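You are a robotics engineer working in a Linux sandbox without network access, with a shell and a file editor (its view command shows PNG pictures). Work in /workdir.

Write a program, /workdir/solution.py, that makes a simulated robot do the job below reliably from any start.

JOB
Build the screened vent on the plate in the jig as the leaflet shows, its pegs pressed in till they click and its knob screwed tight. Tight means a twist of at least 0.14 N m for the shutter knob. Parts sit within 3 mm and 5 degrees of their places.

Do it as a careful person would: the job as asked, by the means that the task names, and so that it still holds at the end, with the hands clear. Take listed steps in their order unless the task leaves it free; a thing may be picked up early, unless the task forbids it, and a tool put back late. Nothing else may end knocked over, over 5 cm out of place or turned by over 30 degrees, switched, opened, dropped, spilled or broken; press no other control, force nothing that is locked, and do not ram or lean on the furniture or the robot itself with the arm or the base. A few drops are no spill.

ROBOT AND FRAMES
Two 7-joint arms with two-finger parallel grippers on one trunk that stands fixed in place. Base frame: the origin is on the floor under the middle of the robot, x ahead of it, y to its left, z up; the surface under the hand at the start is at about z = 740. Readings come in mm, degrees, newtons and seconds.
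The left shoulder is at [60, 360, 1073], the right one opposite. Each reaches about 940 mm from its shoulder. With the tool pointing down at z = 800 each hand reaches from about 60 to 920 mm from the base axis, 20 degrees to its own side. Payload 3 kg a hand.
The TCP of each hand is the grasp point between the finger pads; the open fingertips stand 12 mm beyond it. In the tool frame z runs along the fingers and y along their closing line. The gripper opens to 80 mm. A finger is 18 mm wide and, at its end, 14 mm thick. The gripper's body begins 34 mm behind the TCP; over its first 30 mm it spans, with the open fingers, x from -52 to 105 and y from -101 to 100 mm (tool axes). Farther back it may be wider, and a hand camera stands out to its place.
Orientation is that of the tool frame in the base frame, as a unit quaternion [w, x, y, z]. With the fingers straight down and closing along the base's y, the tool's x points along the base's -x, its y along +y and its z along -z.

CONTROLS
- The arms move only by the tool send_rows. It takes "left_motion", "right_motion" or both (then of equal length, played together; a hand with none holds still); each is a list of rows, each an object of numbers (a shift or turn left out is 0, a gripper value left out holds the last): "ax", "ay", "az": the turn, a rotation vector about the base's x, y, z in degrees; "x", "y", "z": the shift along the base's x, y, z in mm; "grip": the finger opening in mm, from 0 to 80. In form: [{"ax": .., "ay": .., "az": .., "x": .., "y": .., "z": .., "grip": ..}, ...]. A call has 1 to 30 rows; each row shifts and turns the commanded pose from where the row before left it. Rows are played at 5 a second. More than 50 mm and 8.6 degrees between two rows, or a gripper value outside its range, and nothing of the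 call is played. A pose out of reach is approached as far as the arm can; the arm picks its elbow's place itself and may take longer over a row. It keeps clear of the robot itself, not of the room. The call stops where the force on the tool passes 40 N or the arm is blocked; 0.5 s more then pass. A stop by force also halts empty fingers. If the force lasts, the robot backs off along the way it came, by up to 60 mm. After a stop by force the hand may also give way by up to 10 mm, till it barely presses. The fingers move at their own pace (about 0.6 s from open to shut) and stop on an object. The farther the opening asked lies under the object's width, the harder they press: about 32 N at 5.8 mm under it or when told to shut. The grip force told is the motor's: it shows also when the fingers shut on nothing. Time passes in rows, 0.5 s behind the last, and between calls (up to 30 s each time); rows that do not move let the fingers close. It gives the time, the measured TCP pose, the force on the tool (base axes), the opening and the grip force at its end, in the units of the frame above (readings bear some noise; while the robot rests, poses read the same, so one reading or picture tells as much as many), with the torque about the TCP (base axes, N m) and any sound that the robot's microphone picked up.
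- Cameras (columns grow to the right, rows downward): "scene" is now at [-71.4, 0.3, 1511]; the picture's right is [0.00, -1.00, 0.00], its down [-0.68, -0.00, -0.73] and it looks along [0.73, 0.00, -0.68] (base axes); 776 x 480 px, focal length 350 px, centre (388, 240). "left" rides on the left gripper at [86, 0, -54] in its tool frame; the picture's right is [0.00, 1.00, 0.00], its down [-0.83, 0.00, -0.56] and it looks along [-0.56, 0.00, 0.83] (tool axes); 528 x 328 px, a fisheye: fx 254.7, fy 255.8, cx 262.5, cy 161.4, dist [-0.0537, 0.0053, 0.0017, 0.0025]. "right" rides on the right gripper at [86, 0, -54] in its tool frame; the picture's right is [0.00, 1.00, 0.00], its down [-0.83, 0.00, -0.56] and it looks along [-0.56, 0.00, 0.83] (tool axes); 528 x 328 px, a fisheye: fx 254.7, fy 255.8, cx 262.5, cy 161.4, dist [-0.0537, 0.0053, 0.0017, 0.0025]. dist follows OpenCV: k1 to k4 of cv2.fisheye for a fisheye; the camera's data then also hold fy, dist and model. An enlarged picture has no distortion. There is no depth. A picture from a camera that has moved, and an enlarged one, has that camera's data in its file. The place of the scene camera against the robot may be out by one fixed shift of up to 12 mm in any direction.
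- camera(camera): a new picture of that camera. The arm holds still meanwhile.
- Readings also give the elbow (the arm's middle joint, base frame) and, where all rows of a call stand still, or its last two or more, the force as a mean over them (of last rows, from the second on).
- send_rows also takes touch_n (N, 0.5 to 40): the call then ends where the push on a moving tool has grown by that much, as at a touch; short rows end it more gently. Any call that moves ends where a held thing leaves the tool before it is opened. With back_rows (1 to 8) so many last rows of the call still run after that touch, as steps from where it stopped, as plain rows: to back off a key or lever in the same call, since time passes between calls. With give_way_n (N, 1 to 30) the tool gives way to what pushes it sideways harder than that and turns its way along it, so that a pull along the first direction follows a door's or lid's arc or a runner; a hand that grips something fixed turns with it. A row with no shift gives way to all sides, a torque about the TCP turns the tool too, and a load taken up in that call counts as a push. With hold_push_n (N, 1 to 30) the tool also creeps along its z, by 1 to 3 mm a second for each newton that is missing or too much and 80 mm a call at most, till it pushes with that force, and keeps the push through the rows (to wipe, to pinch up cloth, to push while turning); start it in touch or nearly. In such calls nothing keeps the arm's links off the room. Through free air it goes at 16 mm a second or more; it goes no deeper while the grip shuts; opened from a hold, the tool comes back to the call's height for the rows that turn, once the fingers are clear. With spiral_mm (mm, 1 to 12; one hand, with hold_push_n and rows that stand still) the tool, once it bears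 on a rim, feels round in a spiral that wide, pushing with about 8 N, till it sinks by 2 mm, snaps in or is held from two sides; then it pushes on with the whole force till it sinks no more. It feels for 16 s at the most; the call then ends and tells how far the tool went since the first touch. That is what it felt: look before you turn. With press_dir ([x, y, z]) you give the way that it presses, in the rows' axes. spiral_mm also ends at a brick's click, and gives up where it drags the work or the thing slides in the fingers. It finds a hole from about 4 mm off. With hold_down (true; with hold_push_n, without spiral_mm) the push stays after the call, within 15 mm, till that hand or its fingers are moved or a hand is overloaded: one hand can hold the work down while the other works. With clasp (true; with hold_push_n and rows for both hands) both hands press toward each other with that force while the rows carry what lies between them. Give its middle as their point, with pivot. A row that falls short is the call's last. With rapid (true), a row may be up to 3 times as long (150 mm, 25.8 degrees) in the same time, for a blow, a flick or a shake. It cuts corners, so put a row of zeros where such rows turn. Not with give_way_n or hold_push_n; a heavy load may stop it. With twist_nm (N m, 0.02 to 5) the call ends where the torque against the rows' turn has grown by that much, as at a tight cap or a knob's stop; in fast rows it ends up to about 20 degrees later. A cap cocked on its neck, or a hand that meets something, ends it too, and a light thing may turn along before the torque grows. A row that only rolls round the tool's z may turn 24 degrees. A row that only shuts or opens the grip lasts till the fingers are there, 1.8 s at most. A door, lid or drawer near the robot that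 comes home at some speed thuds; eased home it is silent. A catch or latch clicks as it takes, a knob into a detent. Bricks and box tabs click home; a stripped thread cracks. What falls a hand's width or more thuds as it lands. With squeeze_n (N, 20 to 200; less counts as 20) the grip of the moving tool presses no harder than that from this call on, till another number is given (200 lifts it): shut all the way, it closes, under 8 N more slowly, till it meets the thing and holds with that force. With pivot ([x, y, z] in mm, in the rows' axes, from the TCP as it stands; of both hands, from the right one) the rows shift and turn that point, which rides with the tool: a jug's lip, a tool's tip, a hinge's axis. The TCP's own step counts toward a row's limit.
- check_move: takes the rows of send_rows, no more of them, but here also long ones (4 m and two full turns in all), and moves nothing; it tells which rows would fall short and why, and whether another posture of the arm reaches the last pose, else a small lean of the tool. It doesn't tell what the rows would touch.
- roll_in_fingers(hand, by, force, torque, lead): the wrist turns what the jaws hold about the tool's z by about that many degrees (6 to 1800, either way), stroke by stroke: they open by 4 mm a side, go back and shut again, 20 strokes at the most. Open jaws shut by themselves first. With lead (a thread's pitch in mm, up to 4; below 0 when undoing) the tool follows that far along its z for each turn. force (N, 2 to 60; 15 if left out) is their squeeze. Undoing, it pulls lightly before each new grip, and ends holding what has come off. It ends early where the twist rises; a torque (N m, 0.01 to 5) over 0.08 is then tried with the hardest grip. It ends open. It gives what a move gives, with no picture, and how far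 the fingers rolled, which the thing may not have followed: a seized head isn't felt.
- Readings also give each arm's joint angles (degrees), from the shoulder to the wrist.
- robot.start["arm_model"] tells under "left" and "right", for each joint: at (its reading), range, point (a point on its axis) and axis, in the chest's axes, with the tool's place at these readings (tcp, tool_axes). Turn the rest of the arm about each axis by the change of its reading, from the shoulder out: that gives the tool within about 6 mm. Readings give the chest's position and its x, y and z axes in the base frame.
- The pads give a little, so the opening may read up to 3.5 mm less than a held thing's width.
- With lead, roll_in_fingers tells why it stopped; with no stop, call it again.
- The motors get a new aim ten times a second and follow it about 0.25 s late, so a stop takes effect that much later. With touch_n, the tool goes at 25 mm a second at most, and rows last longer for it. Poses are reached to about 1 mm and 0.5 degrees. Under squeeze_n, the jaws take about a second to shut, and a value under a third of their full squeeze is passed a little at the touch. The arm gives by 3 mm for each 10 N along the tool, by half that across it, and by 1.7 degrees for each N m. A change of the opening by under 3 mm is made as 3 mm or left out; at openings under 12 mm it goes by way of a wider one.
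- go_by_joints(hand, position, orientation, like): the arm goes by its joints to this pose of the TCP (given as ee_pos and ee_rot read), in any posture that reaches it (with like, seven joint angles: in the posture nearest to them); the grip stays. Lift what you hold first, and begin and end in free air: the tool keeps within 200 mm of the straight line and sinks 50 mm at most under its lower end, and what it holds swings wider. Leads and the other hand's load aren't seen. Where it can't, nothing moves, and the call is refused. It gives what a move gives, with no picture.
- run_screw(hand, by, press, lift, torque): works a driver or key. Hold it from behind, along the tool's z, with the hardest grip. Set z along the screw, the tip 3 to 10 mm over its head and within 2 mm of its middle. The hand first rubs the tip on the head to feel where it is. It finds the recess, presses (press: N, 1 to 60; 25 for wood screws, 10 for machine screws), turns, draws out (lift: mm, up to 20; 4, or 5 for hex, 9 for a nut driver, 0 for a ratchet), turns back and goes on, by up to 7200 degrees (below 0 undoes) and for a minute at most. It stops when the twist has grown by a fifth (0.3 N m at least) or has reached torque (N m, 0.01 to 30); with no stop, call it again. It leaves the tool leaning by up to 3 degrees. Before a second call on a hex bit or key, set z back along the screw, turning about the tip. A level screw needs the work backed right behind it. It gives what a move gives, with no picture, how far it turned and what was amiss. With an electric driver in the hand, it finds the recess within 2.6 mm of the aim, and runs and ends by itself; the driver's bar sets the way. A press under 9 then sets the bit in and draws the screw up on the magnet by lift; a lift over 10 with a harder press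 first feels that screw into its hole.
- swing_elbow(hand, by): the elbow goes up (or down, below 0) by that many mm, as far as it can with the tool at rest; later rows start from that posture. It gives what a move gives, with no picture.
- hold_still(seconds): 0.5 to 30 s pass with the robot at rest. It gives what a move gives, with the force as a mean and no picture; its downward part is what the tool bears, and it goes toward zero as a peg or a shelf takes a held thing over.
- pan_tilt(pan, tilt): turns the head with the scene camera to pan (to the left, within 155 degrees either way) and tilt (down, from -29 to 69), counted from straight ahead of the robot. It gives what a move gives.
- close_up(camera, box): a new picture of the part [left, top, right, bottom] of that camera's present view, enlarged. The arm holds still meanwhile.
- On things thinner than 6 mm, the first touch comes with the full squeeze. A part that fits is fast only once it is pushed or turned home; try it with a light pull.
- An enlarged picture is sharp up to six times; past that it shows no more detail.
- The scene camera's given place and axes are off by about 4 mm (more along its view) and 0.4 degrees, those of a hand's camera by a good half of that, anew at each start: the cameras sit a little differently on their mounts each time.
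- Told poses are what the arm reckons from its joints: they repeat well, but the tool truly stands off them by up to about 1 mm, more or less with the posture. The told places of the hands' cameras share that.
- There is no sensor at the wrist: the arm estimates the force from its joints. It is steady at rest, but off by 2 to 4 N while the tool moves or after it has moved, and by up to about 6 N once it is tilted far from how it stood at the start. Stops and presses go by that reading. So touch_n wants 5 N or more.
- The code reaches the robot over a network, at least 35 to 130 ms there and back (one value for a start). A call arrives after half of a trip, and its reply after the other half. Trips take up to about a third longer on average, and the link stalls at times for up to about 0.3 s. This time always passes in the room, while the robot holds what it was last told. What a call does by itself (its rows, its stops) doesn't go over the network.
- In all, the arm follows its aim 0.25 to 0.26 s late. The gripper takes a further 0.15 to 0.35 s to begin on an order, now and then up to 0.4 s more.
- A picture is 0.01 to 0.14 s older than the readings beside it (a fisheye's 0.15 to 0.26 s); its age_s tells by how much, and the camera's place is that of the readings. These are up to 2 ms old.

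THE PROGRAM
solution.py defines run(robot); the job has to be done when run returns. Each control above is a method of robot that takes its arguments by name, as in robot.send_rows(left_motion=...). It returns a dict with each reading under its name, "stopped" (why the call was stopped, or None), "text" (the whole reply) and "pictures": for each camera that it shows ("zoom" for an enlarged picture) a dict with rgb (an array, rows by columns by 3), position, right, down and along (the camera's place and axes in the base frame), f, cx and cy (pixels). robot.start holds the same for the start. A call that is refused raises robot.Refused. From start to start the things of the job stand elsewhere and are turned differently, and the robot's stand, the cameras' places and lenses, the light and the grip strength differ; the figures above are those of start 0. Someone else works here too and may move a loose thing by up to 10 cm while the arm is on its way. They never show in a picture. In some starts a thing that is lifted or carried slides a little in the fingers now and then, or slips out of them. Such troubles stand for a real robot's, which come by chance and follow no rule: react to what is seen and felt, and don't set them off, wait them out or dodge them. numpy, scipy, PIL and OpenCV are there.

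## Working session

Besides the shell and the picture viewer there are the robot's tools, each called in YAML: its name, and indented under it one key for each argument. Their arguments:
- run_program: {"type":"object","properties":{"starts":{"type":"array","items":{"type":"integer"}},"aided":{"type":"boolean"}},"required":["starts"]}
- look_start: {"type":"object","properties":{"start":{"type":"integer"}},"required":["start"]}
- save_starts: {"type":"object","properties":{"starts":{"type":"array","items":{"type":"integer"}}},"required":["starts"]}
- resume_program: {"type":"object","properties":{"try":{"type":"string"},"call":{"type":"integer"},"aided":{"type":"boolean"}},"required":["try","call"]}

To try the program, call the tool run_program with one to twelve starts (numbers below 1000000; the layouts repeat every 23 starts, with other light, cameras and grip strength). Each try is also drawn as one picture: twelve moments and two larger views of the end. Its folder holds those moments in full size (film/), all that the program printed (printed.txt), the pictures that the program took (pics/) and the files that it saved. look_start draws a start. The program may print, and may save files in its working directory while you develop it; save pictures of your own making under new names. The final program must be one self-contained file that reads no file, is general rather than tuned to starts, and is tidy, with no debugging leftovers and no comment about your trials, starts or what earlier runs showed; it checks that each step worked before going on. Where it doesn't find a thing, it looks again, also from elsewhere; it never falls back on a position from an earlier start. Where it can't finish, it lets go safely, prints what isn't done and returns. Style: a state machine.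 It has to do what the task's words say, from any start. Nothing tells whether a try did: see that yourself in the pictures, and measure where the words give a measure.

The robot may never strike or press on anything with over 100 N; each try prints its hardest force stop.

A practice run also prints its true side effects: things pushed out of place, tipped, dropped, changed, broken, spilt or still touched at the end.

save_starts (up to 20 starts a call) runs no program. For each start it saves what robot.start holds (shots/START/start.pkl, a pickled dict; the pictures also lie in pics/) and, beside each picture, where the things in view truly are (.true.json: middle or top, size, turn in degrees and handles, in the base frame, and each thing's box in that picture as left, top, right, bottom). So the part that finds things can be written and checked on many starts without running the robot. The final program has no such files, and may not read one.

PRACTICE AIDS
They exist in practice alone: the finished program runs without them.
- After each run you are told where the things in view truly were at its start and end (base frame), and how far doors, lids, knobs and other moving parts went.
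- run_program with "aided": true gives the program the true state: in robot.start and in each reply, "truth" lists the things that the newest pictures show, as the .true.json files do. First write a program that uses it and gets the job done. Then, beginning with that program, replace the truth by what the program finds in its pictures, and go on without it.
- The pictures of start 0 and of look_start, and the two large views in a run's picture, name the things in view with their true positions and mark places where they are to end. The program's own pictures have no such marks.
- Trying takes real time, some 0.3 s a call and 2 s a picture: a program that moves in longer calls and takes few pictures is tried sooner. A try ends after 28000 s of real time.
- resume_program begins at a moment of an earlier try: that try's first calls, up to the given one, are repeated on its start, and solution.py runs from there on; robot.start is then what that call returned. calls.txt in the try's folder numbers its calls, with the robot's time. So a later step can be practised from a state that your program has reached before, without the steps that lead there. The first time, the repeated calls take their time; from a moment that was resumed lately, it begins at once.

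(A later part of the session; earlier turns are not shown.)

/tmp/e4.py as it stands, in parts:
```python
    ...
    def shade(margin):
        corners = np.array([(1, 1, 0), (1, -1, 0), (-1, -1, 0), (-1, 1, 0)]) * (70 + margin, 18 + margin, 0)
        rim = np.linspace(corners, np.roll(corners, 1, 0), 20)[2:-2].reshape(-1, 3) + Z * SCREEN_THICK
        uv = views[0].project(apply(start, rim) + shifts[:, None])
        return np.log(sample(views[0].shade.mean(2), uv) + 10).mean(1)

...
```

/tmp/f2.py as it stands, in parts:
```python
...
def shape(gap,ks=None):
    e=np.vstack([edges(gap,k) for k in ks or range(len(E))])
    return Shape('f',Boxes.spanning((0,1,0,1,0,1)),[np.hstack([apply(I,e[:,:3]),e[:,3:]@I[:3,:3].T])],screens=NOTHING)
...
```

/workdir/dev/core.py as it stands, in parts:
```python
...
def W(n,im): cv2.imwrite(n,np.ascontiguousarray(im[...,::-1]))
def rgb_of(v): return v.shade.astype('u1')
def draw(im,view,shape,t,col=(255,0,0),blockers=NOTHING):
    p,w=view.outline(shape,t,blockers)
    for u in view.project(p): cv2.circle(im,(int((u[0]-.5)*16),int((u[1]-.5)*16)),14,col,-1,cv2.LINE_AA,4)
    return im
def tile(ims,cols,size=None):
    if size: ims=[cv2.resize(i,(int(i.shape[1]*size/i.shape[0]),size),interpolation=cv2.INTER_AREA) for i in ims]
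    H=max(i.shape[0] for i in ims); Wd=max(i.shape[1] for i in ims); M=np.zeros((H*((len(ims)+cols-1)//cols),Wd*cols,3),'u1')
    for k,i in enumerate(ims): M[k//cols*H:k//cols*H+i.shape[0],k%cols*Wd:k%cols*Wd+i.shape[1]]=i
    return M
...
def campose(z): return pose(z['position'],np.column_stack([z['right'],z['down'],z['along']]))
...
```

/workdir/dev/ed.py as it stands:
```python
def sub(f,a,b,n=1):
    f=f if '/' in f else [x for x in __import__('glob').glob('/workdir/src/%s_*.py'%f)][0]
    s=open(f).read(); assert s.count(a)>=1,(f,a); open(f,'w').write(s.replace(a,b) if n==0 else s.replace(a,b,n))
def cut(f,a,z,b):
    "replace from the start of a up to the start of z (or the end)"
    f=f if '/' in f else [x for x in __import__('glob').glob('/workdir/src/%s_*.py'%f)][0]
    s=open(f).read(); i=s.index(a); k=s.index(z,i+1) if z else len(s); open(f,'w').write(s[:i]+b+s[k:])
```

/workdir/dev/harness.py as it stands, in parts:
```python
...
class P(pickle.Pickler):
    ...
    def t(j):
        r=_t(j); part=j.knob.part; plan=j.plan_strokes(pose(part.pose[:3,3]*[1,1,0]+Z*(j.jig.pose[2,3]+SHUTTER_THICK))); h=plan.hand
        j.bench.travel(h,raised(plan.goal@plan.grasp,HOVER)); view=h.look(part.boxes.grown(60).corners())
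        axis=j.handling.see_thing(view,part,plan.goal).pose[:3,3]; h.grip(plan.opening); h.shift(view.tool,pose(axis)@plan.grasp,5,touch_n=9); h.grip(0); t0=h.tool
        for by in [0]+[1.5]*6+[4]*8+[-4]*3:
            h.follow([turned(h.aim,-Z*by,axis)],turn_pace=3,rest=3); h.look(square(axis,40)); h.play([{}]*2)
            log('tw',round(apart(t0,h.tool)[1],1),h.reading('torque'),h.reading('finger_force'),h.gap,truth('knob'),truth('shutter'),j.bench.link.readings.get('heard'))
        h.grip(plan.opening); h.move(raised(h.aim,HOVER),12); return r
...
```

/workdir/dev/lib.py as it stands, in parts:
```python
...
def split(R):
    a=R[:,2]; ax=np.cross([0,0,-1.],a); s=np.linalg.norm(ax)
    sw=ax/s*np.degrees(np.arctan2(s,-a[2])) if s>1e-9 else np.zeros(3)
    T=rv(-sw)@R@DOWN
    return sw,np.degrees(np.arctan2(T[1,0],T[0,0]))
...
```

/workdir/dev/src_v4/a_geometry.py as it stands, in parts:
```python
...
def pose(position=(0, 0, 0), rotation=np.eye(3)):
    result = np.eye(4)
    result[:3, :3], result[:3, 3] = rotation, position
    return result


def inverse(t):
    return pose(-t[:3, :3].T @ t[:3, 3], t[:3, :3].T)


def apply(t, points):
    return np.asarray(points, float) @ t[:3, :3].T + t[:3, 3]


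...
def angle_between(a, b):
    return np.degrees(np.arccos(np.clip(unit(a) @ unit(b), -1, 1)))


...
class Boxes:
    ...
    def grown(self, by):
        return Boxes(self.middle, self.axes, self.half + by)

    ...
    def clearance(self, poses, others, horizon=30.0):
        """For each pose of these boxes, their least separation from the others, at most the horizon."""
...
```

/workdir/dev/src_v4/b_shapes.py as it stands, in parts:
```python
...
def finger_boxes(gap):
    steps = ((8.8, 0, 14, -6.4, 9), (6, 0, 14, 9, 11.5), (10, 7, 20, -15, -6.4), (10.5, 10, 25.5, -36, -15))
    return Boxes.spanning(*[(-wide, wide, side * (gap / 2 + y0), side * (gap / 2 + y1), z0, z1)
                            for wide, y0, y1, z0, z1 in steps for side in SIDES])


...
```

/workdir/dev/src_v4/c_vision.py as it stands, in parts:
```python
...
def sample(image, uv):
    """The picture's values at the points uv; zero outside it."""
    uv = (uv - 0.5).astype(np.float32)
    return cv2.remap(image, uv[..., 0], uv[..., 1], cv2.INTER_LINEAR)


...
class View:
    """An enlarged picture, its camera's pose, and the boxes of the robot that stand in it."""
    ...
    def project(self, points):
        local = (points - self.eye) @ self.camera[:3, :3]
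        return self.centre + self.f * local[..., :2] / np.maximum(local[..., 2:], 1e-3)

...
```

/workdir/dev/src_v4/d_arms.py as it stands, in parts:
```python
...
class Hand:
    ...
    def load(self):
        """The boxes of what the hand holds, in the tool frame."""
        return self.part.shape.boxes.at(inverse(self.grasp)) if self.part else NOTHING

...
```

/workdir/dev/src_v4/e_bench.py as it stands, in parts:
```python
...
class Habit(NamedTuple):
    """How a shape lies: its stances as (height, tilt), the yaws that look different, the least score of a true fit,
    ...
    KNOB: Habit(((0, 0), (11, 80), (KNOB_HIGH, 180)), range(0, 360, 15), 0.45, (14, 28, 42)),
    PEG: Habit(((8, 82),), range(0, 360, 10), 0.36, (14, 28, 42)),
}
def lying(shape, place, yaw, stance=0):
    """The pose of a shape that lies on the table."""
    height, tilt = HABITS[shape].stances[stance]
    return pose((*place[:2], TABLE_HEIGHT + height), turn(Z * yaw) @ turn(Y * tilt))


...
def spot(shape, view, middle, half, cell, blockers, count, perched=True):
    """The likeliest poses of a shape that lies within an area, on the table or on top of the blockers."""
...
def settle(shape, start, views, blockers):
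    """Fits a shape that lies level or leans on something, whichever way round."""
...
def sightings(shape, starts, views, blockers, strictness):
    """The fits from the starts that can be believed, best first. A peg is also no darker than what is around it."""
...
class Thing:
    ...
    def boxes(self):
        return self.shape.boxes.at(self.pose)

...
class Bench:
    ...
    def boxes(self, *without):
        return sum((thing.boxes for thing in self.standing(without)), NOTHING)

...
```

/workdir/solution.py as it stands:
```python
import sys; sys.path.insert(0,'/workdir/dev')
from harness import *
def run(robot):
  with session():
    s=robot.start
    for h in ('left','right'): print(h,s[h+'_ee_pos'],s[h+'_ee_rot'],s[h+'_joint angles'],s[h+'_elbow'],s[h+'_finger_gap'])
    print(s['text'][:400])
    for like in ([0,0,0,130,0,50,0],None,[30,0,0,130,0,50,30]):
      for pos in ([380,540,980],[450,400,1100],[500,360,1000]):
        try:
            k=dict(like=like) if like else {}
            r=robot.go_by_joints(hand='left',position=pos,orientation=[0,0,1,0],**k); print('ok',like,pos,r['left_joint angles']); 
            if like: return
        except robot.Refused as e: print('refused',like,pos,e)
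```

```bash
cd /workdir && cat src/c_vision.py; python - <<'E'
import json,glob,numpy as np,cv2
fs=sorted(glob.glob('/workdir/runs/050_start202/pics/*_zoom.json'),key=lambda f:int(f.split('/')[-1].split('_')[0]))
print(json.load(open(fs[300])))
for P in ((602,359,761),(475,231,761)):
    L=[]
    for f in fs:
        d=json.load(open(f)); v=np.array(P)-d['position']; z=v@d['along']
        u=d['cx']+d['f']*(v@d['right'])/z; w=d['cy']+d['f']*(v@d['down'])/z
        if z>0 and 30<u<2*d['cx']-30 and 30<w<2*d['cy']-30: L.append((int(f.split('/')[-1].split('_')[0]),int(z),int(d['f'])))
    print(P,len(L),L[:40])
E
```

```text
# ---------------------------------------------------------------- vision


def sample(image, uv):
    """The picture's values at the points uv; zero outside it."""
    uv = (uv - 0.5).astype(np.float32)
    return cv2.remap(image, uv[..., 0], uv[..., 1], cv2.INTER_LINEAR)


def edge_field(shade):
    """Per pixel: the strength of the sharp edge there, how sure it is, and its doubled normal angle."""
    def slopes(blur):
        smooth = cv2.GaussianBlur(shade, (0, 0), blur)
        return cv2.Sobel(smooth, -1, 1, 0, ksize=1, scale=0.5), cv2.Sobel(smooth, -1, 0, 1, ksize=1, scale=0.5)

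    fx, fy, cx, cy = np.array([*slopes(1.1), *slopes(4.0)]) / (cv2.GaussianBlur(shade, (0, 0), 5.0) + 24)
    hx, hy = fx - cx, fy - cy
    xx, yy, xy = (fx * hx).mean(2), (fy * hy).mean(2), (fx * hy + fy * hx).mean(2)
    strength = np.sqrt(np.maximum(xx + yy, 0))
    noise = 3.0 * np.percentile(strength[strength > 0], 40) + 0.002 if strength.any() else 1.0
    size = np.hypot(xx - yy, xy) + 1e-12
    return np.dstack([strength, strength ** 2 / (strength ** 2 + noise ** 2), (xx - yy) / size, xy / size]
                     ).astype(np.float32)


class View:
    """An enlarged picture, its camera's pose, and the boxes of the robot that stand in it."""

    def __init__(self, picture, camera, blockers=NOTHING, tool=None):
        self.shade = picture["rgb"].astype(np.float32)
        self.f, self.centre = picture["f"], np.array([picture["cx"], picture["cy"]])
        self.size = np.array(self.shade.shape[1::-1])
        self.camera, self.blockers, self.tool = camera, blockers, tool
        self.field = edge_field(self.shade)

    @property
    def eye(self):
        return self.camera[:3, 3]

    def project(self, points):
        local = (points - self.eye) @ self.camera[:3, :3]
        return self.centre + self.f * local[..., :2] / np.maximum(local[..., 2:], 1e-3)

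    def shows(self, points, blockers=NOTHING):
        uv = self.project(points)
        return ((uv > 4) & (uv < self.size - 4)).all(1) & ~(self.blockers + blockers).hide(points, self.eye)

    def outline(self, shape, t, blockers):
        """The shape's edge points that show, with their directions."""
        points, ways = shape.outline(apply(inverse(t), self.eye))
        points, ways = apply(t, points), ways @ t[:3, :3].T
        shown = self.shows(points, blockers)
        return points[shown], ways[shown]

    def edges_near(self, points, ways, middle, reach, keep=4):
        """For each edge point, the nearest picture edges along its normal and how a small motion shifts it.

        Gives their offsets (px), their weights, the offset's change with a shift and a turn about the middle,
        and the normals.
        """
        uv = self.project(points)
        along = unit(self.project(points + 0.2 * ways) - uv)
        normal = along[:, ::-1] * [-1, 1]
        local = (points - self.eye) @ self.camera[:3, :3]
        slope = np.column_stack([normal, -(normal * local[:, :2]).sum(1) / local[:, 2]]) * self.f / local[:, 2:]
        slope = slope @ self.camera[:3, :3].T
        change = np.hstack([slope, np.radians(np.cross(points - middle, slope))])
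        steps = np.arange(-reach - 1, reach + 1.1)
        across = uv[:, None] + steps[:, None] * normal[:, None]
        field = np.mean([sample(self.field, across + side * along[:, None]) for side in (-1.5, 0, 1.5)], 0)
        match = (field[..., 2] * (normal[:, :1] ** 2 - normal[:, 1:] ** 2)
                 + field[..., 3] * 2 * normal[:, :1] * normal[:, 1:])
        before, here, after = field[:, :-2, 0], field[:, 1:-1, 0], field[:, 2:, 0]
        weight = ((here > before) & (here >= after)) * (field[..., 1] * np.maximum(match, 0) ** 3)[:, 1:-1]
        offset = steps[1:-1] + np.clip(0.5 * (before - after) / np.minimum(before - 2 * here + after, -1e-9), -1, 1)
        best = np.argsort(-weight, 1)[:, :keep]
        return np.take_along_axis(offset, best, 1), np.take_along_axis(weight, best, 1), change, normal


class Fit(NamedTuple):
    """A fitted pose and how much of the edges was found: in the mean over their directions, and over their points."""
    pose: np.ndarray
    score: float = 0.0
    share: float = 0.0


def fit(shape, start, views, blockers=NOTHING, freedom=(5, 5, 5, 5, 5, 5), reach=3.0, axes=np.eye(3)):
    """Moves the shape from the start until its edges lie on those in the views.

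    Freedom is how far it is expected to move along and about the axes, reach how far off an edge may lie.
    """
    t, moved = start, np.zeros(6)
    both = np.kron(np.eye(2), axes)
    prior = both / np.square(np.maximum(freedom, 1e-3)) @ both.T
    for share in (1.0, 0.45, 0.2, 0.0):
        found = []
        for view in views:
            points, ways = view.outline(shape, t, blockers)
            if len(points):
                scale = view.f / np.mean((points - view.eye) @ view.camera[:3, 2])
                span = max(share * reach * scale, 2.5)
                found.append((*view.edges_near(points, ways, t[:3, 3], int(min(span, 60)) + 2),
                              np.full(len(points), span)))
        if not found:
            return Fit(start)
        offset, weight, change, normals, span = (np.concatenate(part) for part in zip(*found))
        step = np.zeros(6)
        for narrowing in np.geomspace(0.55, 0.3, 6):
            width = (span * narrowing)[:, None]
            near = weight * np.exp(-0.5 * ((offset - (change @ step)[:, None]) / width) ** 2)
            belief = near / (near.sum(1, keepdims=True) + 0.15) / (2 * width ** 2)
            stiffness = change.T @ (change * belief.sum(1)[:, None]) + prior
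            step = np.linalg.solve(stiffness, change.T @ (belief * offset).sum(1) - prior @ moved)
        t, moved = shifted(turned(t, step[3:], t[:3, 3]), step[:3]), moved + step
    hit = (weight * np.exp(-0.5 * ((offset - (change @ step)[:, None]) / 1.2) ** 2)).max(1)
    spread = np.linalg.det(normals.T * hit @ normals) / np.linalg.det(normals.T @ normals + 3 * np.eye(2))
    return Fit(t, np.sqrt(max(spread, 0)), hit.sum() / (len(hit) + 3))


def detect(shape, view, poses, middle, half, height, cell, blockers=NOTHING, count=4):
    """Slides the shape, in each of the given poses, over a level area; gives the best places with their scores."""
    fine = max(1, int(round(cell * view.f / np.linalg.norm(np.append(middle[:2], height) - view.eye))))
    cells = (2 * (np.array(half) + shape.radius) / cell).astype(int)
    corner = middle[:2] - cells * cell / 2

    def grid(split):
        gx, gy = np.meshgrid(*(corner[i] + (np.arange(cells[i] * split) + 0.5) * cell / split for i in (0, 1)))
        return np.dstack([gx, gy, np.full_like(gx, height)])

    uv = view.project(grid(fine))
    level = cv2.remap(view.shade, *(uv - 0.5).astype(np.float32).transpose(2, 0, 1), cv2.INTER_LINEAR,
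                      borderMode=cv2.BORDER_REPLICATE)
    edges = edge_field(level)
    edges = cv2.resize(edges[..., 2:] * edges[..., 1:2], tuple(cells), interpolation=cv2.INTER_AREA)
    edges = cv2.GaussianBlur(edges, (0, 0), 0.7)
    mask = np.ones(view.shade.shape[:2], np.uint8)
    for corners in (view.blockers + blockers).grown(0.8).corners():
        outline = np.clip(view.project(corners), -8000, 8000).astype(np.int32)
        cv2.fillConvexPoly(mask, cv2.convexHull(outline), 0)
    edges *= sample(mask, view.project(grid(1)))[..., None]
    size = [fft.next_fast_len(n) for n in edges.shape[:2]]
    spectrum = fft.fft2(edges[..., 0] + 1j * edges[..., 1], size)

    best, which = np.zeros(size), np.zeros(size, int)
    for index, t in enumerate(poses):
        t = shifted(t, np.append(middle[:2], 0))
        points, ways = shape.outline(apply(inverse(t), view.eye))
        ends = apply(t, np.stack([points, points + 0.2 * ways])) - view.eye
        ends = (view.eye + ends * (height - view.eye[2]) / ends[..., 2:])[..., :2]
        way = unit(ends[1] - ends[0])
        column, row = np.round((ends[0] - middle[:2]) / cell).astype(int).T
        stencil = np.zeros(size, np.complex64)
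        np.add.at(stencil, (row % size[0], column % size[1]), -(way[:, 0] + 1j * way[:, 1]) ** 2 / len(way))
        score = fft.ifft2(spectrum * fft.fft2(stencil).conj()).real
        which[score > best] = index
        best = np.maximum(best, score)

    rows, columns = np.nonzero((best == ndimage.maximum_filter(best, int(10 / cell) | 1)) & (best > 0))
    places = corner + (np.column_stack([columns, rows]) + 0.5) * cell
    inside = np.nonzero((np.abs(places - middle[:2]) <= half).all(1))[0]
    inside = inside[np.argsort(-best[rows[inside], columns[inside]])[:count]]
    return [(best[rows[i], columns[i]], shifted(poses[which[rows[i], columns[i]]], np.append(places[i], 0)))
            for i in inside]



def best_of(fits):
    return max(fits, key=lambda found: found.score)
{'position': [644.3, 216.2, 937.8], 'right': [0.0019, -0.9982, 0.0611], 'down': [-0.9062, 0.0241, 0.4221], 'along': [-0.4227, -0.0562, -0.9045], 'f': 782.9, 'cx': 49.6, 'cy': 590.4, 'age_s': 0.204}
(602, 359, 761) 108 [(8, 1021, 576), (22, 202, 418), (28, 231, 378), (30, 236, 379), (33, 227, 397), (36, 1021, 576), (56, 1021, 2218), (71, 1021, 2218), (74, 206, 706), (98, 209, 408), (101, 201, 414), (140, 230, 377), (199, 206, 702), (252, 206, 707), (275, 1021, 2218), (299, 210, 367), (316, 249, 376), (318, 221, 711), (320, 260, 321), (329, 276, 330), (380, 1021, 2218), (405, 200, 353), (418, 252, 368), (420, 225, 707), (433, 262, 318), (441, 283, 325), (566, 207, 707), (587, 1021, 2218), (612, 208, 381), (625, 250, 327), (629, 244, 393), (636, 270, 338), (789, 207, 707), (826, 1021, 2218), (830, 179, 708), (843, 209, 367), (847, 250, 376), (853, 260, 321), (857, 277, 330), (971, 1021, 2218)]
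(475, 231, 761) 144 [(8, 921, 576), (13, 383, 467), (15, 285, 460), (18, 278, 478), (36, 921, 576), (260, 171, 833), (277, 181, 831), (293, 199, 404), (297, 270, 421), (299, 295, 367), (310, 274, 467), (316, 303, 376), (320, 348, 321), (382, 182, 830), (397, 180, 402), (399, 263, 410), (405, 291, 353), (409, 263, 380), (416, 282, 451), (418, 311, 368), (433, 355, 318), (441, 339, 325), (589, 182, 836), (606, 208, 397), (608, 206, 392), (610, 270, 427), (612, 288, 381), (625, 339, 327), (629, 296, 393), (636, 320, 338), (744, 324, 462), (828, 179, 818), (830, 262, 708), (843, 294, 367), (845, 271, 427), (847, 304, 376), (849, 273, 467), (853, 348, 321), (855, 198, 404), (857, 328, 330)]
```

```bash
cd /workdir && cat > /tmp/w/e3.py <<'E'
from ed import *
sub('e',"PEG: Habit(((8, 82),),","PEG: Habit(((8, 82), (PEG_HEAD / 2, 180)),")
E
PYTHONPATH=dev python /tmp/w/e3.py; cd /tmp/w; cat > t12.py <<'E'
import sys,time,json,glob; sys.path.insert(0,'/workdir/dev')
from core import *
from PIL import Image
import harness
j=harness.load('037_start64',76,None); B=j.bench; fit=harness._fit
import core; core.fit=fit; View.__init__=harness._init
keep=[t for t in B.things if t.shape in (JIG,RACK,STAND,LEAFLET)]
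blockers=sum((t.shape.screens.at(t.pose) for t in keep),NOTHING)+JIG_WITH_GUIDES.boxes.at(j.jig.pose)
fs=sorted(glob.glob('/workdir/runs/050_start202/pics/*_zoom.json'),key=lambda f:int(f.split('/')[-1].split('_')[0]))
Ps=np.array(((602,359,761),(475,231,761))); ims=[]; FP=[]
for f in [f for f in fs if 1000<int(f.split('/')[-1].split('_')[0])<1330]:
    d=json.load(open(f)); n=int(f.split('/')[-1].split('_')[0])
    if d['position'][2]>1300 or d['f']>500: continue
    d['rgb']=np.array(Image.open(f[:-4]+'png').convert('RGB'))
    cam=campose(d); T=cam@inverse(CAMERA_MOUNT); v=View(d,cam,(finger_boxes(80).grown(2)+PALM).at(T),T)
    ray=cam[:3,:3]@np.array([(v.size[0]/2-d['cx'])/d['f'],(v.size[1]/2-d['cy'])/d['f'],1]); place=cam[:3,3]+ray*(750-cam[2,3])/ray[2]
    starts=[t for _,t in spot(PEG,v,place,(90,90),1.2,blockers,5)]
    S=sightings(PEG,starts,[v],blockers,0.7); out=[]
    inview=[i for i,P in enumerate(Ps) if np.abs(P-place)[:2].max()<90]
    for F in S:
        true=np.linalg.norm(Ps[:,:2]-F.pose[:2,3],axis=1).min()<8
        out.append('%s%.2f(%d,%d,%d t%d)'%('TRUE ' if true else '',F.score,*F.pose[:3,3],angle_between(F.pose[:3,2],Z)))
    if inview or out: print(n,place[:2].round(),inview,out,flush=True)
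    if inview and len(ims)<6:
        im=rgb_of(v); u=v.project(Ps[inview[0]][None]*1.0)[0].astype(int); 
        for F in S[:1]: draw(im,v,PEG,F.pose)
        ims.append(cv2.resize(cv2.getRectSubPix(im,(150,150),tuple(map(float,u))),(400,400),interpolation=cv2.INTER_CUBIC))
W('/tmp/a.png',tile(ims,3))
E
timeout 550 python t12.py
```

```text
1018 [876.  28.] [] ['0.41(864,-50,799 t59)', '0.35(837,-49,799 t59)']
1075 [624. 294.] [0] ['TRUE 0.47(603,357,738 t176)']
1083 [468. 289.] [1] []
1089 [467. 151.] [1] ['TRUE 0.39(475,227,743 t180)', 'TRUE 0.32(477,223,751 t82)']
1095 [923. 148.] [] ['0.44(854,153,786 t176)']
1105 [762. -42.] [] ['0.28(830,-34,794 t98)']
1109 [904. -40.] [] ['0.46(849,-11,788 t78)']
1121 [ 764. -380.] [] ['0.27(748,-299,755 t66)']
1165 [632. 365.] [0] []
1176 [478. 205.] [1] ['TRUE 0.40(475,228,740 t179)']
1184 [775.  37.] [] ['0.30(757,-39,798 t61)']
1203 [920.  36.] [] ['0.39(865,-44,804 t58)']
1264 [589. 315.] [0] ['TRUE 0.49(602,358,742 t179)']
1272 [737. 158.] [] ['0.39(758,175,789 t92)']
1278 [429. 314.] [1] []
1282 [429. 173.] [1] ['TRUE 0.55(475,230,743 t177)', 'TRUE 0.27(475,225,749 t82)']
1286 [884. 171.] [] ['0.26(863,253,740 t87)']
1296 [726. -19.] [] ['0.27(756,-34,781 t166)']
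1300 [867. -17.] [] ['0.64(850,-13,792 t173)', '0.28(849,-13,792 t81)']
1318 [ 578. -527.] [] ['0.29(579,-601,749 t99)']
```

View /tmp/a.png

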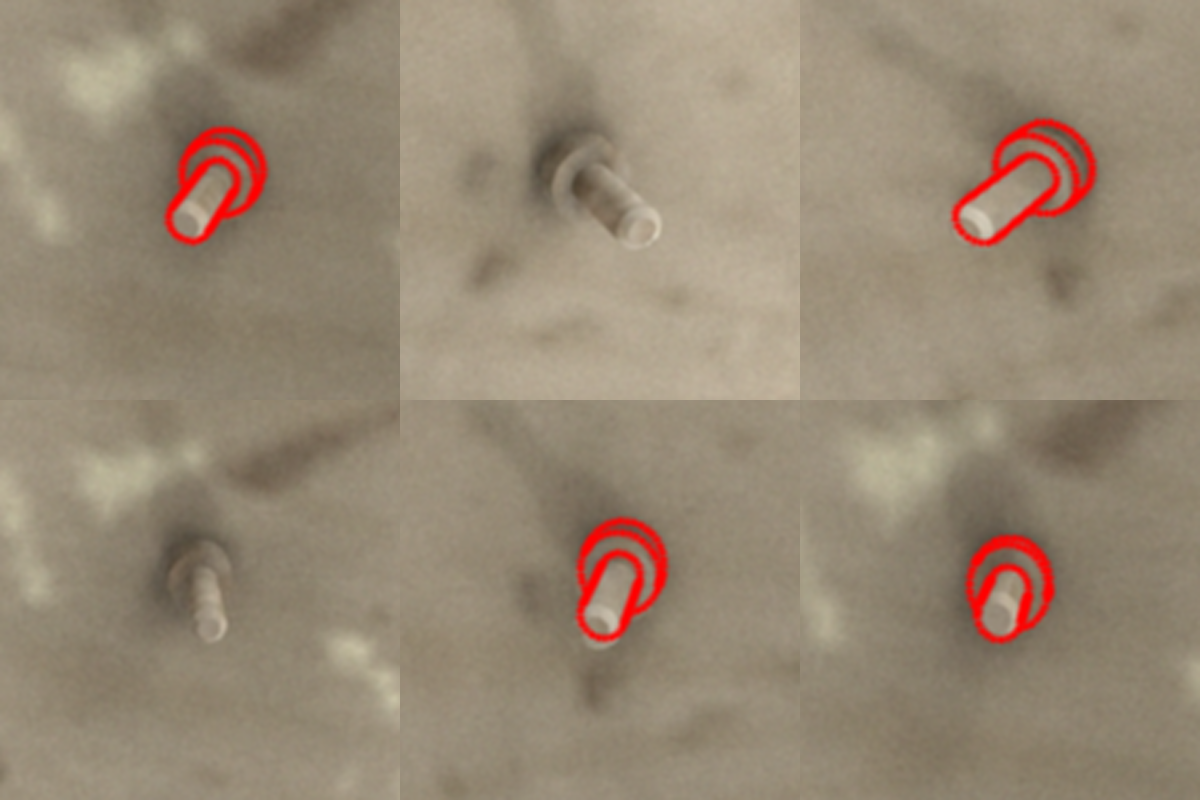

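```bash
cd /tmp/w; cat > t13.py <<'E'
exec(open('t12.py').read().split('for f in [')[0])
for f in [f for f in fs if 1000<int(f.split('/')[-1].split('_')[0])<2400]:
    d=json.load(open(f)); n=int(f.split('/')[-1].split('_')[0])
    if d['position'][2]>1300 or d['f']>500: continue
    cam=campose(d); size=Image.open(f[:-4]+'png').size
    ray=cam[:3,:3]@np.array([(size[0]/2-d['cx'])/d['f'],(size[1]/2-d['cy'])/d['f'],1]); place=cam[:3,3]+ray*(750-cam[2,3])/ray[2]
    inview=[i for i,P in enumerate(Ps) if np.abs(P-place)[:2].max()<90]
    if not inview: continue
    d['rgb']=np.array(Image.open(f[:-4]+'png').convert('RGB'))
    T=cam@inverse(CAMERA_MOUNT); v=View(d,cam,(finger_boxes(80).grown(2)+PALM).at(T),T)
    P=Ps[inview[0]]; sp=spot(PEG,v,place,(90,90),1.2,blockers,30)
    rank=[(k,round(angle_between(t[:3,2],Z))) for k,(s,t) in enumerate(sp) if np.linalg.norm(t[:2,3]-P[:2])<10]
    F=settle(PEG,lying(PEG,P,0,1),[v],blockers)
    pts=apply(F.pose,np.outer([-31,-27,-23,-19,-15,-2,-1,0,1,2],Z)); sh=sample(v.shade.mean(2),v.project(pts)[None])[0]/np.percentile(v.shade.mean(2),60)
    print(n,inview,(P-place)[:2].round(),rank,'%.2f'%F.score,F.pose[:3,3].round(),sh.round(2),'%.2f'%np.percentile(sh,25),flush=True)
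E
timeout 550 python t13.py
```

```text
1075 [0] [-22.  65.] [(2, 82), (3, 82), (4, 180)] 0.44 [602. 359. 741.] [0.96 1.22 1.17 0.96 0.99 0.93 0.92 0.92 0.91 0.92] 0.92
1083 [1] [  7. -58.] [(0, 180), (1, 82)] 0.32 [476. 230. 745.] [0.96 0.84 0.74 0.66 0.67 0.55 0.53 0.5  0.52 0.6 ] 0.53
1089 [1] [ 8. 80.] [(0, 180), (1, 82)] 0.43 [475. 229. 745.] [1.36 1.14 1.08 1.04 1.04 0.9  0.92 0.91 0.87 0.87] 0.90
1165 [0] [-30.  -6.] [(0, 180), (2, 82)] 0.25 [605. 360. 748.] [0.95 0.9  0.93 0.86 0.85 0.69 0.67 0.64 0.61 0.6 ] 0.65
1176 [1] [-3. 26.] [(0, 180), (1, 82)] 0.48 [474. 230. 742.] [0.9  1.26 1.23 1.09 1.06 1.   0.99 0.97 0.97 0.96] 0.97
1264 [0] [13. 44.] [(0, 180), (1, 82)] 0.49 [602. 358. 742.] [0.96 0.96 1.16 1.21 1.21 1.02 1.02 1.02 1.03 1.03] 1.02
1278 [1] [ 46. -83.] [(2, 82), (5, 180), (20, 180)] 0.27 [475. 228. 743.] [0.94 0.73 0.62 0.57 0.61 0.49 0.49 0.5  0.61 0.76] 0.52
1282 [1] [46. 58.] [(0, 180), (1, 82)] 0.55 [475. 230. 744.] [1.36 1.29 1.06 1.04 1.04 0.95 0.93 0.91 0.9  0.88] 0.92
1358 [0] [-45.  37.] [(0, 180), (3, 82), (5, 180), (6, 82)] 0.33 [601. 358. 740.] [0.93 1.14 1.09 1.05 1.06 0.94 0.93 0.93 0.94 0.93] 0.93
1364 [1] [-20. -85.] [(0, 180), (1, 82)] 0.30 [479. 237. 754.] [1.06 1.06 0.78 0.72 0.7  0.65 0.75 0.76 0.75 0.75] 0.73
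1370 [1] [-18.  63.] [(0, 180), (1, 82)] 0.46 [475. 230. 745.] [1.3  1.1  1.11 1.09 1.02 0.91 0.9  0.86 0.82 0.83] 0.87
1530 [0] [-45.  38.] [(0, 180), (4, 82), (5, 82)] 0.33 [600. 358. 739.] [0.96 1.22 1.11 1.01 1.03 0.94 0.93 0.92 0.92 0.92] 0.93
1532 [1] [-19.  60.] [(0, 180), (1, 82), (7, 82)] 0.44 [475. 230. 744.] [1.28 1.1  1.11 1.1  1.04 0.93 0.92 0.93 0.94 0.93] 0.93
1544 [1] [-20. -82.] [(0, 180), (1, 82), (2, 180)] 0.33 [479. 234. 752.] [1.06 0.97 0.79 0.76 0.7  0.69 0.76 0.82 0.84 0.84] 0.76
1588 [1] [-12.  69.] [(0, 180), (1, 82)] 0.40 [475. 230. 743.] [1.27 1.17 1.09 1.07 1.02 0.86 0.85 0.87 0.87 0.82] 0.86
1594 [1] [-14. -70.] [(0, 180), (1, 82)] 0.29 [476. 231. 747.] [1.07 0.78 0.74 0.76 0.74 0.55 0.58 0.66 0.75 0.75] 0.68
1599 [0] [-40.  49.] [(1, 82), (5, 180), (7, 82)] 0.41 [601. 358. 741.] [0.93 1.15 1.08 0.96 1.   1.   0.99 0.99 0.98 1.  ] 0.98
1779 [1] [21. 20.] [(0, 180), (1, 82)] 0.50 [475. 230. 742.] [0.96 0.93 1.26 1.28 1.15 1.06 1.05 1.05 1.04 1.03] 1.04
1788 [0] [-9. -8.] [(0, 180), (2, 82)] 0.28 [604. 359. 745.] [0.96 0.88 0.82 0.83 0.79 0.74 0.73 0.71 0.68 0.65] 0.72
1894 [1] [31. 77.] [(0, 180), (1, 82)] 0.49 [475. 231. 737.] [1.34 1.14 1.11 1.03 1.03 0.92 0.87 0.89 0.93 0.94] 0.92
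1908 [0] [-1. 62.] [(0, 180), (1, 82), (2, 82)] 0.51 [602. 358. 743.] [0.97 1.06 1.19 1.12 0.96 1.06 1.06 1.05 1.03 1.01] 1.01
1924 [1] [ 31. -62.] [(0, 180), (1, 82)] 0.29 [475. 230. 745.] [1.   0.97 0.65 0.6  0.59 0.54 0.5  0.48 0.48 0.56] 0.51
2012 [1] [-17.  42.] [(0, 180), (1, 82), (4, 82)] 0.36 [474. 230. 742.] [1.06 1.25 1.08 1.07 1.06 0.94 0.9  0.88 0.86 0.86] 0.89
2035 [0] [-44.  12.] [(0, 180), (1, 82)] 0.28 [602. 358. 744.] [0.95 1.09 1.07 0.95 0.98 0.87 0.84 0.83 0.84 0.87] 0.85
2157 [1] [47. 35.] [(0, 180), (1, 82)] 0.53 [475. 230. 744.] [1.05 1.35 1.31 1.06 1.08 1.03 1.02 1.   0.98 0.97] 1.00
2167 [0] [14. 18.] [(0, 180), (1, 82)] 0.37 [602. 358. 743.] [0.97 0.96 0.99 0.98 0.95 0.87 0.87 0.87 0.86 0.86] 0.87
```

```bash
cd /tmp/w; cat > t14.py <<'E'
exec(open('t12.py').read().split('for f in [')[0])
half=int(sys.argv[1]); R=[]
avoid=np.array([(602,359),(475,231),(749,-292)])
for f in [f for f in fs if 1000<int(f.split('/')[-1].split('_')[0])<1800][half::2]:
    d=json.load(open(f)); n=int(f.split('/')[-1].split('_')[0])
    if d['position'][2]>1300 or d['f']>500: continue
    cam=campose(d); size=Image.open(f[:-4]+'png').size
    ray=cam[:3,:3]@np.array([(size[0]/2-d['cx'])/d['f'],(size[1]/2-d['cy'])/d['f'],1]); place=cam[:3,3]+ray*(750-cam[2,3])/ray[2]
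    d['rgb']=np.array(Image.open(f[:-4]+'png').convert('RGB'))
    T=cam@inverse(CAMERA_MOUNT); v=View(d,cam,(finger_boxes(80).grown(2)+PALM).at(T),T)
    for s,t in spot(PEG,v,place,(90,90),1.2,blockers,5):
        if t[2,2]>-0.9 or np.linalg.norm(avoid-t[:2,3],axis=1).min()<35: continue
        F=settle(PEG,t,[v],blockers)
        pts=apply(F.pose,np.outer([-31,-27,-23,-19,-15,-2,-1,0,1,2],Z)); sh=sample(v.shade.mean(2),v.project(pts)[None])[0]/np.percentile(v.shade.mean(2),60)
        R.append((round(F.score,2),n,F.pose[:3,3].round().tolist(),round(angle_between(F.pose[:3,2],Z)),round(np.percentile(sh,25),2),round(PEG.boxes.clearance(F.pose,blockers)[0])))
R.sort(reverse=True); print(len(R))
for r in [r for r in R if r[2][2]<755][:14]: print(*r)
print('perched')
for r in [r for r in R if r[2][2]>=755][:8]: print(*r)
E
(timeout 550 python t14.py 0 > a0.txt &); timeout 550 python t14.py 1 > a1.txt; sleep 8; cat a0.txt a1.txt
```

```text
148
0.22 1278 [353.0, 291.0, 753.0] 149 0.37 30
0.2 1761 [674.0, 192.0, 753.0] 174 0.47 -1
0.2 1201 [883.0, 565.0, 743.0] 176 0.6 30
0.19 1006 [890.0, 201.0, 752.0] 174 0.61 -6
0.18 1027 [854.0, -220.0, 725.0] 178 0.67 30
0.17 1525 [506.0, -42.0, 745.0] 163 0.55 30
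0.17 1430 [990.0, -616.0, 747.0] 180 0.3 30
0.15 1656 [939.0, -401.0, 745.0] 180 0.56 30
0.14 1608 [673.0, 7.0, 754.0] 173 0.49 0
0.14 1426 [725.0, -601.0, 739.0] 144 0.8 30
0.13 1641 [883.0, 564.0, 745.0] 175 0.59 30
0.13 1538 [888.0, 569.0, 744.0] 178 0.61 30
0.13 1023 [724.0, -119.0, 746.0] 173 1.25 30
0.12 1525 [470.0, -34.0, 745.0] 175 0.67 30
perched
0.64 1300 [850.0, -14.0, 792.0] 174 1.18 -1
0.32 1613 [848.0, 157.0, 804.0] 158 1.29 9
0.27 1296 [756.0, -35.0, 782.0] 167 0.86 -12
0.26 1169 [840.0, 396.0, 763.0] 157 0.63 1
0.24 1296 [727.0, -65.0, 759.0] 174 0.63 0
0.24 1023 [725.0, -65.0, 757.0] 177 0.59 -1
0.23 1169 [781.0, 396.0, 759.0] 180 0.61 -1
0.22 1493 [872.0, 187.0, 790.0] 158 0.41 -2
134
0.26 1107 [503.0, -43.0, 732.0] 176 0.56 30
0.24 1478 [938.0, -402.0, 742.0] 167 0.57 30
0.23 1172 [730.0, 204.0, 744.0] 174 0.55 -11
0.21 1763 [732.0, 205.0, 753.0] 150 0.55 -9
0.2 1506 [673.0, 7.0, 753.0] 155 0.51 -2
0.2 1382 [667.0, 8.0, 742.0] 175 0.54 -9
0.2 1377 [770.0, 506.0, 750.0] 180 0.64 30
0.2 1172 [770.0, 256.0, 747.0] 180 0.66 -5
0.19 1420 [423.0, -310.0, 749.0] 149 0.57 30
0.19 1314 [341.0, -321.0, 743.0] 155 0.51 30
0.18 1540 [769.0, 506.0, 750.0] 180 0.65 30
0.18 1288 [328.0, 435.0, 748.0] 180 0.51 30
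0.18 1041 [342.0, -435.0, 745.0] 173 0.44 30
0.17 1079 [674.0, 188.0, 751.0] 177 0.42 -5
perched
0.44 1095 [854.0, 154.0, 786.0] 176 1.01 -6
0.34 1368 [848.0, 157.0, 805.0] 161 1.28 10
0.33 1087 [779.0, 405.0, 775.0] 170 0.65 14
0.28 1172 [855.0, 153.0, 784.0] 168 0.78 -10
0.25 1749 [671.0, 6.0, 765.0] 169 0.54 1
0.24 1272 [746.0, 174.0, 781.0] 178 0.61 -3
0.21 1180 [675.0, 6.0, 762.0] 163 0.57 0
0.21 1167 [675.0, 196.0, 767.0] 175 0.49 2
```

```bash
cd /workdir && ls shots | head -3; python - <<'E'
import pickle,glob,numpy as np
from scipy.spatial.transform import Rotation as R
s=pickle.load(open(sorted(glob.glob('shots/*/start.pkl'))[0],'rb')); m=s['arm_model']['left']
print({k:v for k,v in m.items() if k!='joints'}); J=m['joints']; print([j['range'] for j in J])
def fk(q):
    p=np.array(m['tcp'],float); 
    for j,a in list(zip(J,q))[::-1]:
        r=R.from_rotvec(np.radians(a-j['at'])*np.array(j['axis'])); p=r.apply(p-j['point'])+j['point']
    return p+[0,0,1073]
a=np.array([-139.2, 36.8, 100.9, 157.7, -55.1, 46.0, 9.5])
for b in ([24.8, -24.1, 4.8, 158.1, 2.8, 45.9, 27.3],[-4.0, -13.0, 4.0, 144.5, 1.1, 48.4, -0.9]):
    print([fk(a+(np.array(b)-a)*k).round().astype(int).tolist() for k in np.linspace(0,1,7)])
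E
grep -h -B3 "go_by_joints" runs/04[67]*/log.txt runs/03[5-9]*/log.txt | grep " joints " | awk '{$1="";print}' | cut -c1-75 | shuf -n 25 --random-source=solution.py; grep -h "go_by_joints" runs/*/log.txt | grep -c ">"; grep -l "was refused" runs/*/log.txt runs/*/printed.txt
```

```text
0
1
10
{'at': [10.36, -8.53, 6.76, 130.65, 1.18, 57.83, 16.36], 'range': [[-164.0, 164.0], [-99.0, 99.0], [-164.0, 164.0], [6.0, 174.0], [-164.0, 164.0], [-33.0, 179.0], [-209.0, 119.0]], 'point': [[60.0, 360.0, 0.0], [60.0, 360.0, 0.0], [13.9, 368.4, 312.5], [91.9, 344.3, 324.7], [445.3, 238.4, 190.0], [445.3, 238.4, 190.0], [529.7, 213.5, 83.0]], 'axis': [[0.0, 0.0, -1.0], [0.1798, 0.9837, 0.0], [0.1459, -0.0267, -0.9889], [0.2931, 0.9559, 0.0175], [-0.8119, 0.2392, 0.5325], [0.2827, 0.9592, 0.0001], [0.0001, -0.0001, 1.0]], 'slides': [False, False, False, False, False, False, False], 'tcp': [529.7, 213.5, -17.0], 'tool_axes': [[-1.0, 0.001, 0.0001], [0.001, 1.0, 0.0001], [-0.0001, 0.0001, -1.0]]}
 joints left [39.0, 32.0, -10.0, 111.0, 21.0, 9.0, -176.0] [530.97, 0.14, -
 joints right [101.0, 37.0, -128.0, 156.0, 35.0, 54.0, -56.0] [300.98, 0.72
 joints right [82.0, -8.0, -52.0, 149.0, -11.0, 36.0, -152.0] [350.02, 0.58
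 joints left [100.0, 37.0, -127.0, 156.0, 36.0, 54.0, -57.0] [300.12, 0.71,
 joints left [99.0, 38.0, -126.0, 156.0, 37.0, 56.0, -58.0] [302.24, 0.72, 
 joints right [65.0, 15.0, -59.0, 133.0, 21.0, 38.0, -176.0] [431.23, 0.59,
 joints right [100.0, 38.0, -127.0, 156.0, 36.0, 55.0, -57.0] [302.4, 0.72,
 joints right [102.0, 36.0, -129.0, 156.0, 35.0, 54.0, -56.0] [301.24, 0.72
 joints right [100.0, 38.0, -127.0, 156.0, 37.0, 55.0, -57.0] [300.94, 0.72
 joints left [19.0, 41.0, -18.0, 98.0, 34.0, 15.0, -184.0] [578.87, 0.2, -0
 joints right [35.0, 14.0, -3.0, 128.0, 1.0, 26.0, -161.0] [460.16, 0.44, -
 joints left [89.0, 48.0, -118.0, 155.0, 48.0, 63.0, -66.0] [302.13, 0.72, 
 joints right [45.0, 14.0, -11.0, 128.0, 6.0, 28.0, -164.0] [457.96, 0.46, 
 joints right [-2.0, 44.0, -7.0, 89.0, 12.0, 17.0, -168.0] [616.19, 0.29, 0
 joints right [12.0, 34.0, -10.0, 108.0, 22.0, 9.0, -177.0] [545.19, 0.14, 
 joints right [93.0, 43.0, -121.0, 155.0, 43.0, 59.0, -62.0] [302.02, 0.72,
 joints right [100.0, 38.0, -127.0, 156.0, 37.0, 55.0, -57.0] [301.68, 0.72
 joints left [66.0, 15.0, -66.0, 135.0, 21.0, 41.0, -175.0] [423.28, 0.62, 
 joints right [99.0, 38.0, -127.0, 156.0, 37.0, 55.0, -57.0] [302.39, 0.72,
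 joints left [88.0, 49.0, -117.0, 154.0, 49.0, 64.0, -66.0] [302.9, 0.72, 0
 joints right [17.0, 37.0, -6.0, 102.0, 11.0, 11.0, -168.0] [570.24, 0.19, 
 joints right [42.0, 14.0, -10.0, 128.0, 5.0, 27.0, -164.0] [457.4, 0.45, 0
 joints right [27.0, 41.0, -13.0, 98.0, 25.0, 13.0, -178.0] [582.74, 0.19, 
 joints left [103.0, 35.0, -130.0, 156.0, 33.0, 54.0, -54.0] [302.78, 0.72,
 joints left [91.0, 46.0, -119.0, 155.0, 46.0, 61.0, -64.0] [300.76, 0.71, 
57
runs/038_start73/log.txt
runs/038_start73/printed.txt
runs/050_start206/printed.txtTraceback (most recent call last):
  File "<stdin>", line 4, in <module>
KeyError: 'joints'
```

```bash
cd /workdir && grep -B4 -A4 "was refused" runs/038_start73/log.txt | cut -c1-200 | head -30; cat > /tmp/w/t15.py <<'E'
import pickle,glob,numpy as np
from scipy.spatial.transform import Rotation as R
s=pickle.load(open('/workdir/shots/0/start.pkl','rb')); m=s['arm_model']['left']
def fk(q):
    p=np.array(m['tcp'],float); 
    for at,pt,ax,a in list(zip(m['at'],m['point'],m['axis'],q))[::-1]:
        r=R.from_rotvec(np.radians(a-at)*np.array(ax)); p=r.apply(p-pt)+pt
    return p+[0,0,1073]
for a in ([-139.2, 36.8, 100.9, 157.7, -55.1, 46.0, 9.5],[100.0, 37.0, -127.0, 156.0, 36.0, 54.0, -57.0]):
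  a=np.array(a)
  for b in ([-24.8, -24.1, -4.8, 158.1, -2.8, 45.9, -27.3],[-4.0, -13.0, 4.0, 144.5, 1.1, 48.4, -0.9]):
    print([fk(a+(np.array(b)-a)*k).round().astype(int).tolist() for k in np.linspace(0,1,7)])
E
python /tmp/w/t15.py
```

```text
3040    joints left [-47.0, -26.0, 18.0, 158.0, 11.0, 46.0, -38.0] [300.79, 0.72, 0.0, -29.49]
3041    joints right [34.0, 13.0, -0.0, 128.0, 0.0, 27.0, -160.0] [457.0, 0.46, 0.0, -160.11]
3043    joints right [17.0, 37.0, -6.0, 102.0, 11.0, 11.0, -168.0] [570.24, 0.19, 0.0, -160.32]
3045    joints right [104.0, 35.0, -131.0, 156.0, 33.0, 52.0, -54.0] [301.44, 0.71, -0.0, -29.32]
3046  TROUBLE go_by_joints was refused: it found no way there; nothing moved
3046  take_stock [peg<629.3 224.3 742.8 y-254.7 z[-0.26, 0.96, 0.06]>]
3046   measure peg<629.3 224.3 742.8 y-254.7 z[-0.26, 0.96, 0.06]>
3047      > go_by_joints right 0 {'hand': 'right', 'position': [380.0, -540.0, 980.0], 'like': [0, 0, 0, 130, 0, 50, 0], 'orientation': [0.0, 0.0, 1.0, 0.0]} [380.1, -540.3, 979.8] F [-0.6, 1.1, -1.7]
3048    joints left [-23.0, 27.0, 35.0, 126.0, -36.0, 26.0, -134.0] [456.79, 0.35, 0.01, -158.51]
[[380, 539, 894], [339, 511, 828], [302, 517, 805], [290, 542, 818], [307, 562, 860], [343, 563, 918], [381, 540, 980]]
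[[380, 539, 894], [370, 496, 840], [364, 480, 817], [379, 476, 825], [417, 462, 862], [464, 424, 923], [500, 360, 1000]]
[[382, 541, 979], [335, 545, 891], [308, 520, 840], [314, 491, 830], [342, 483, 857], [370, 503, 912], [381, 540, 980]]
[[382, 541, 979], [367, 528, 902], [364, 491, 851], [383, 444, 837], [422, 403, 864], [466, 376, 923], [500, 360, 1000]]
```

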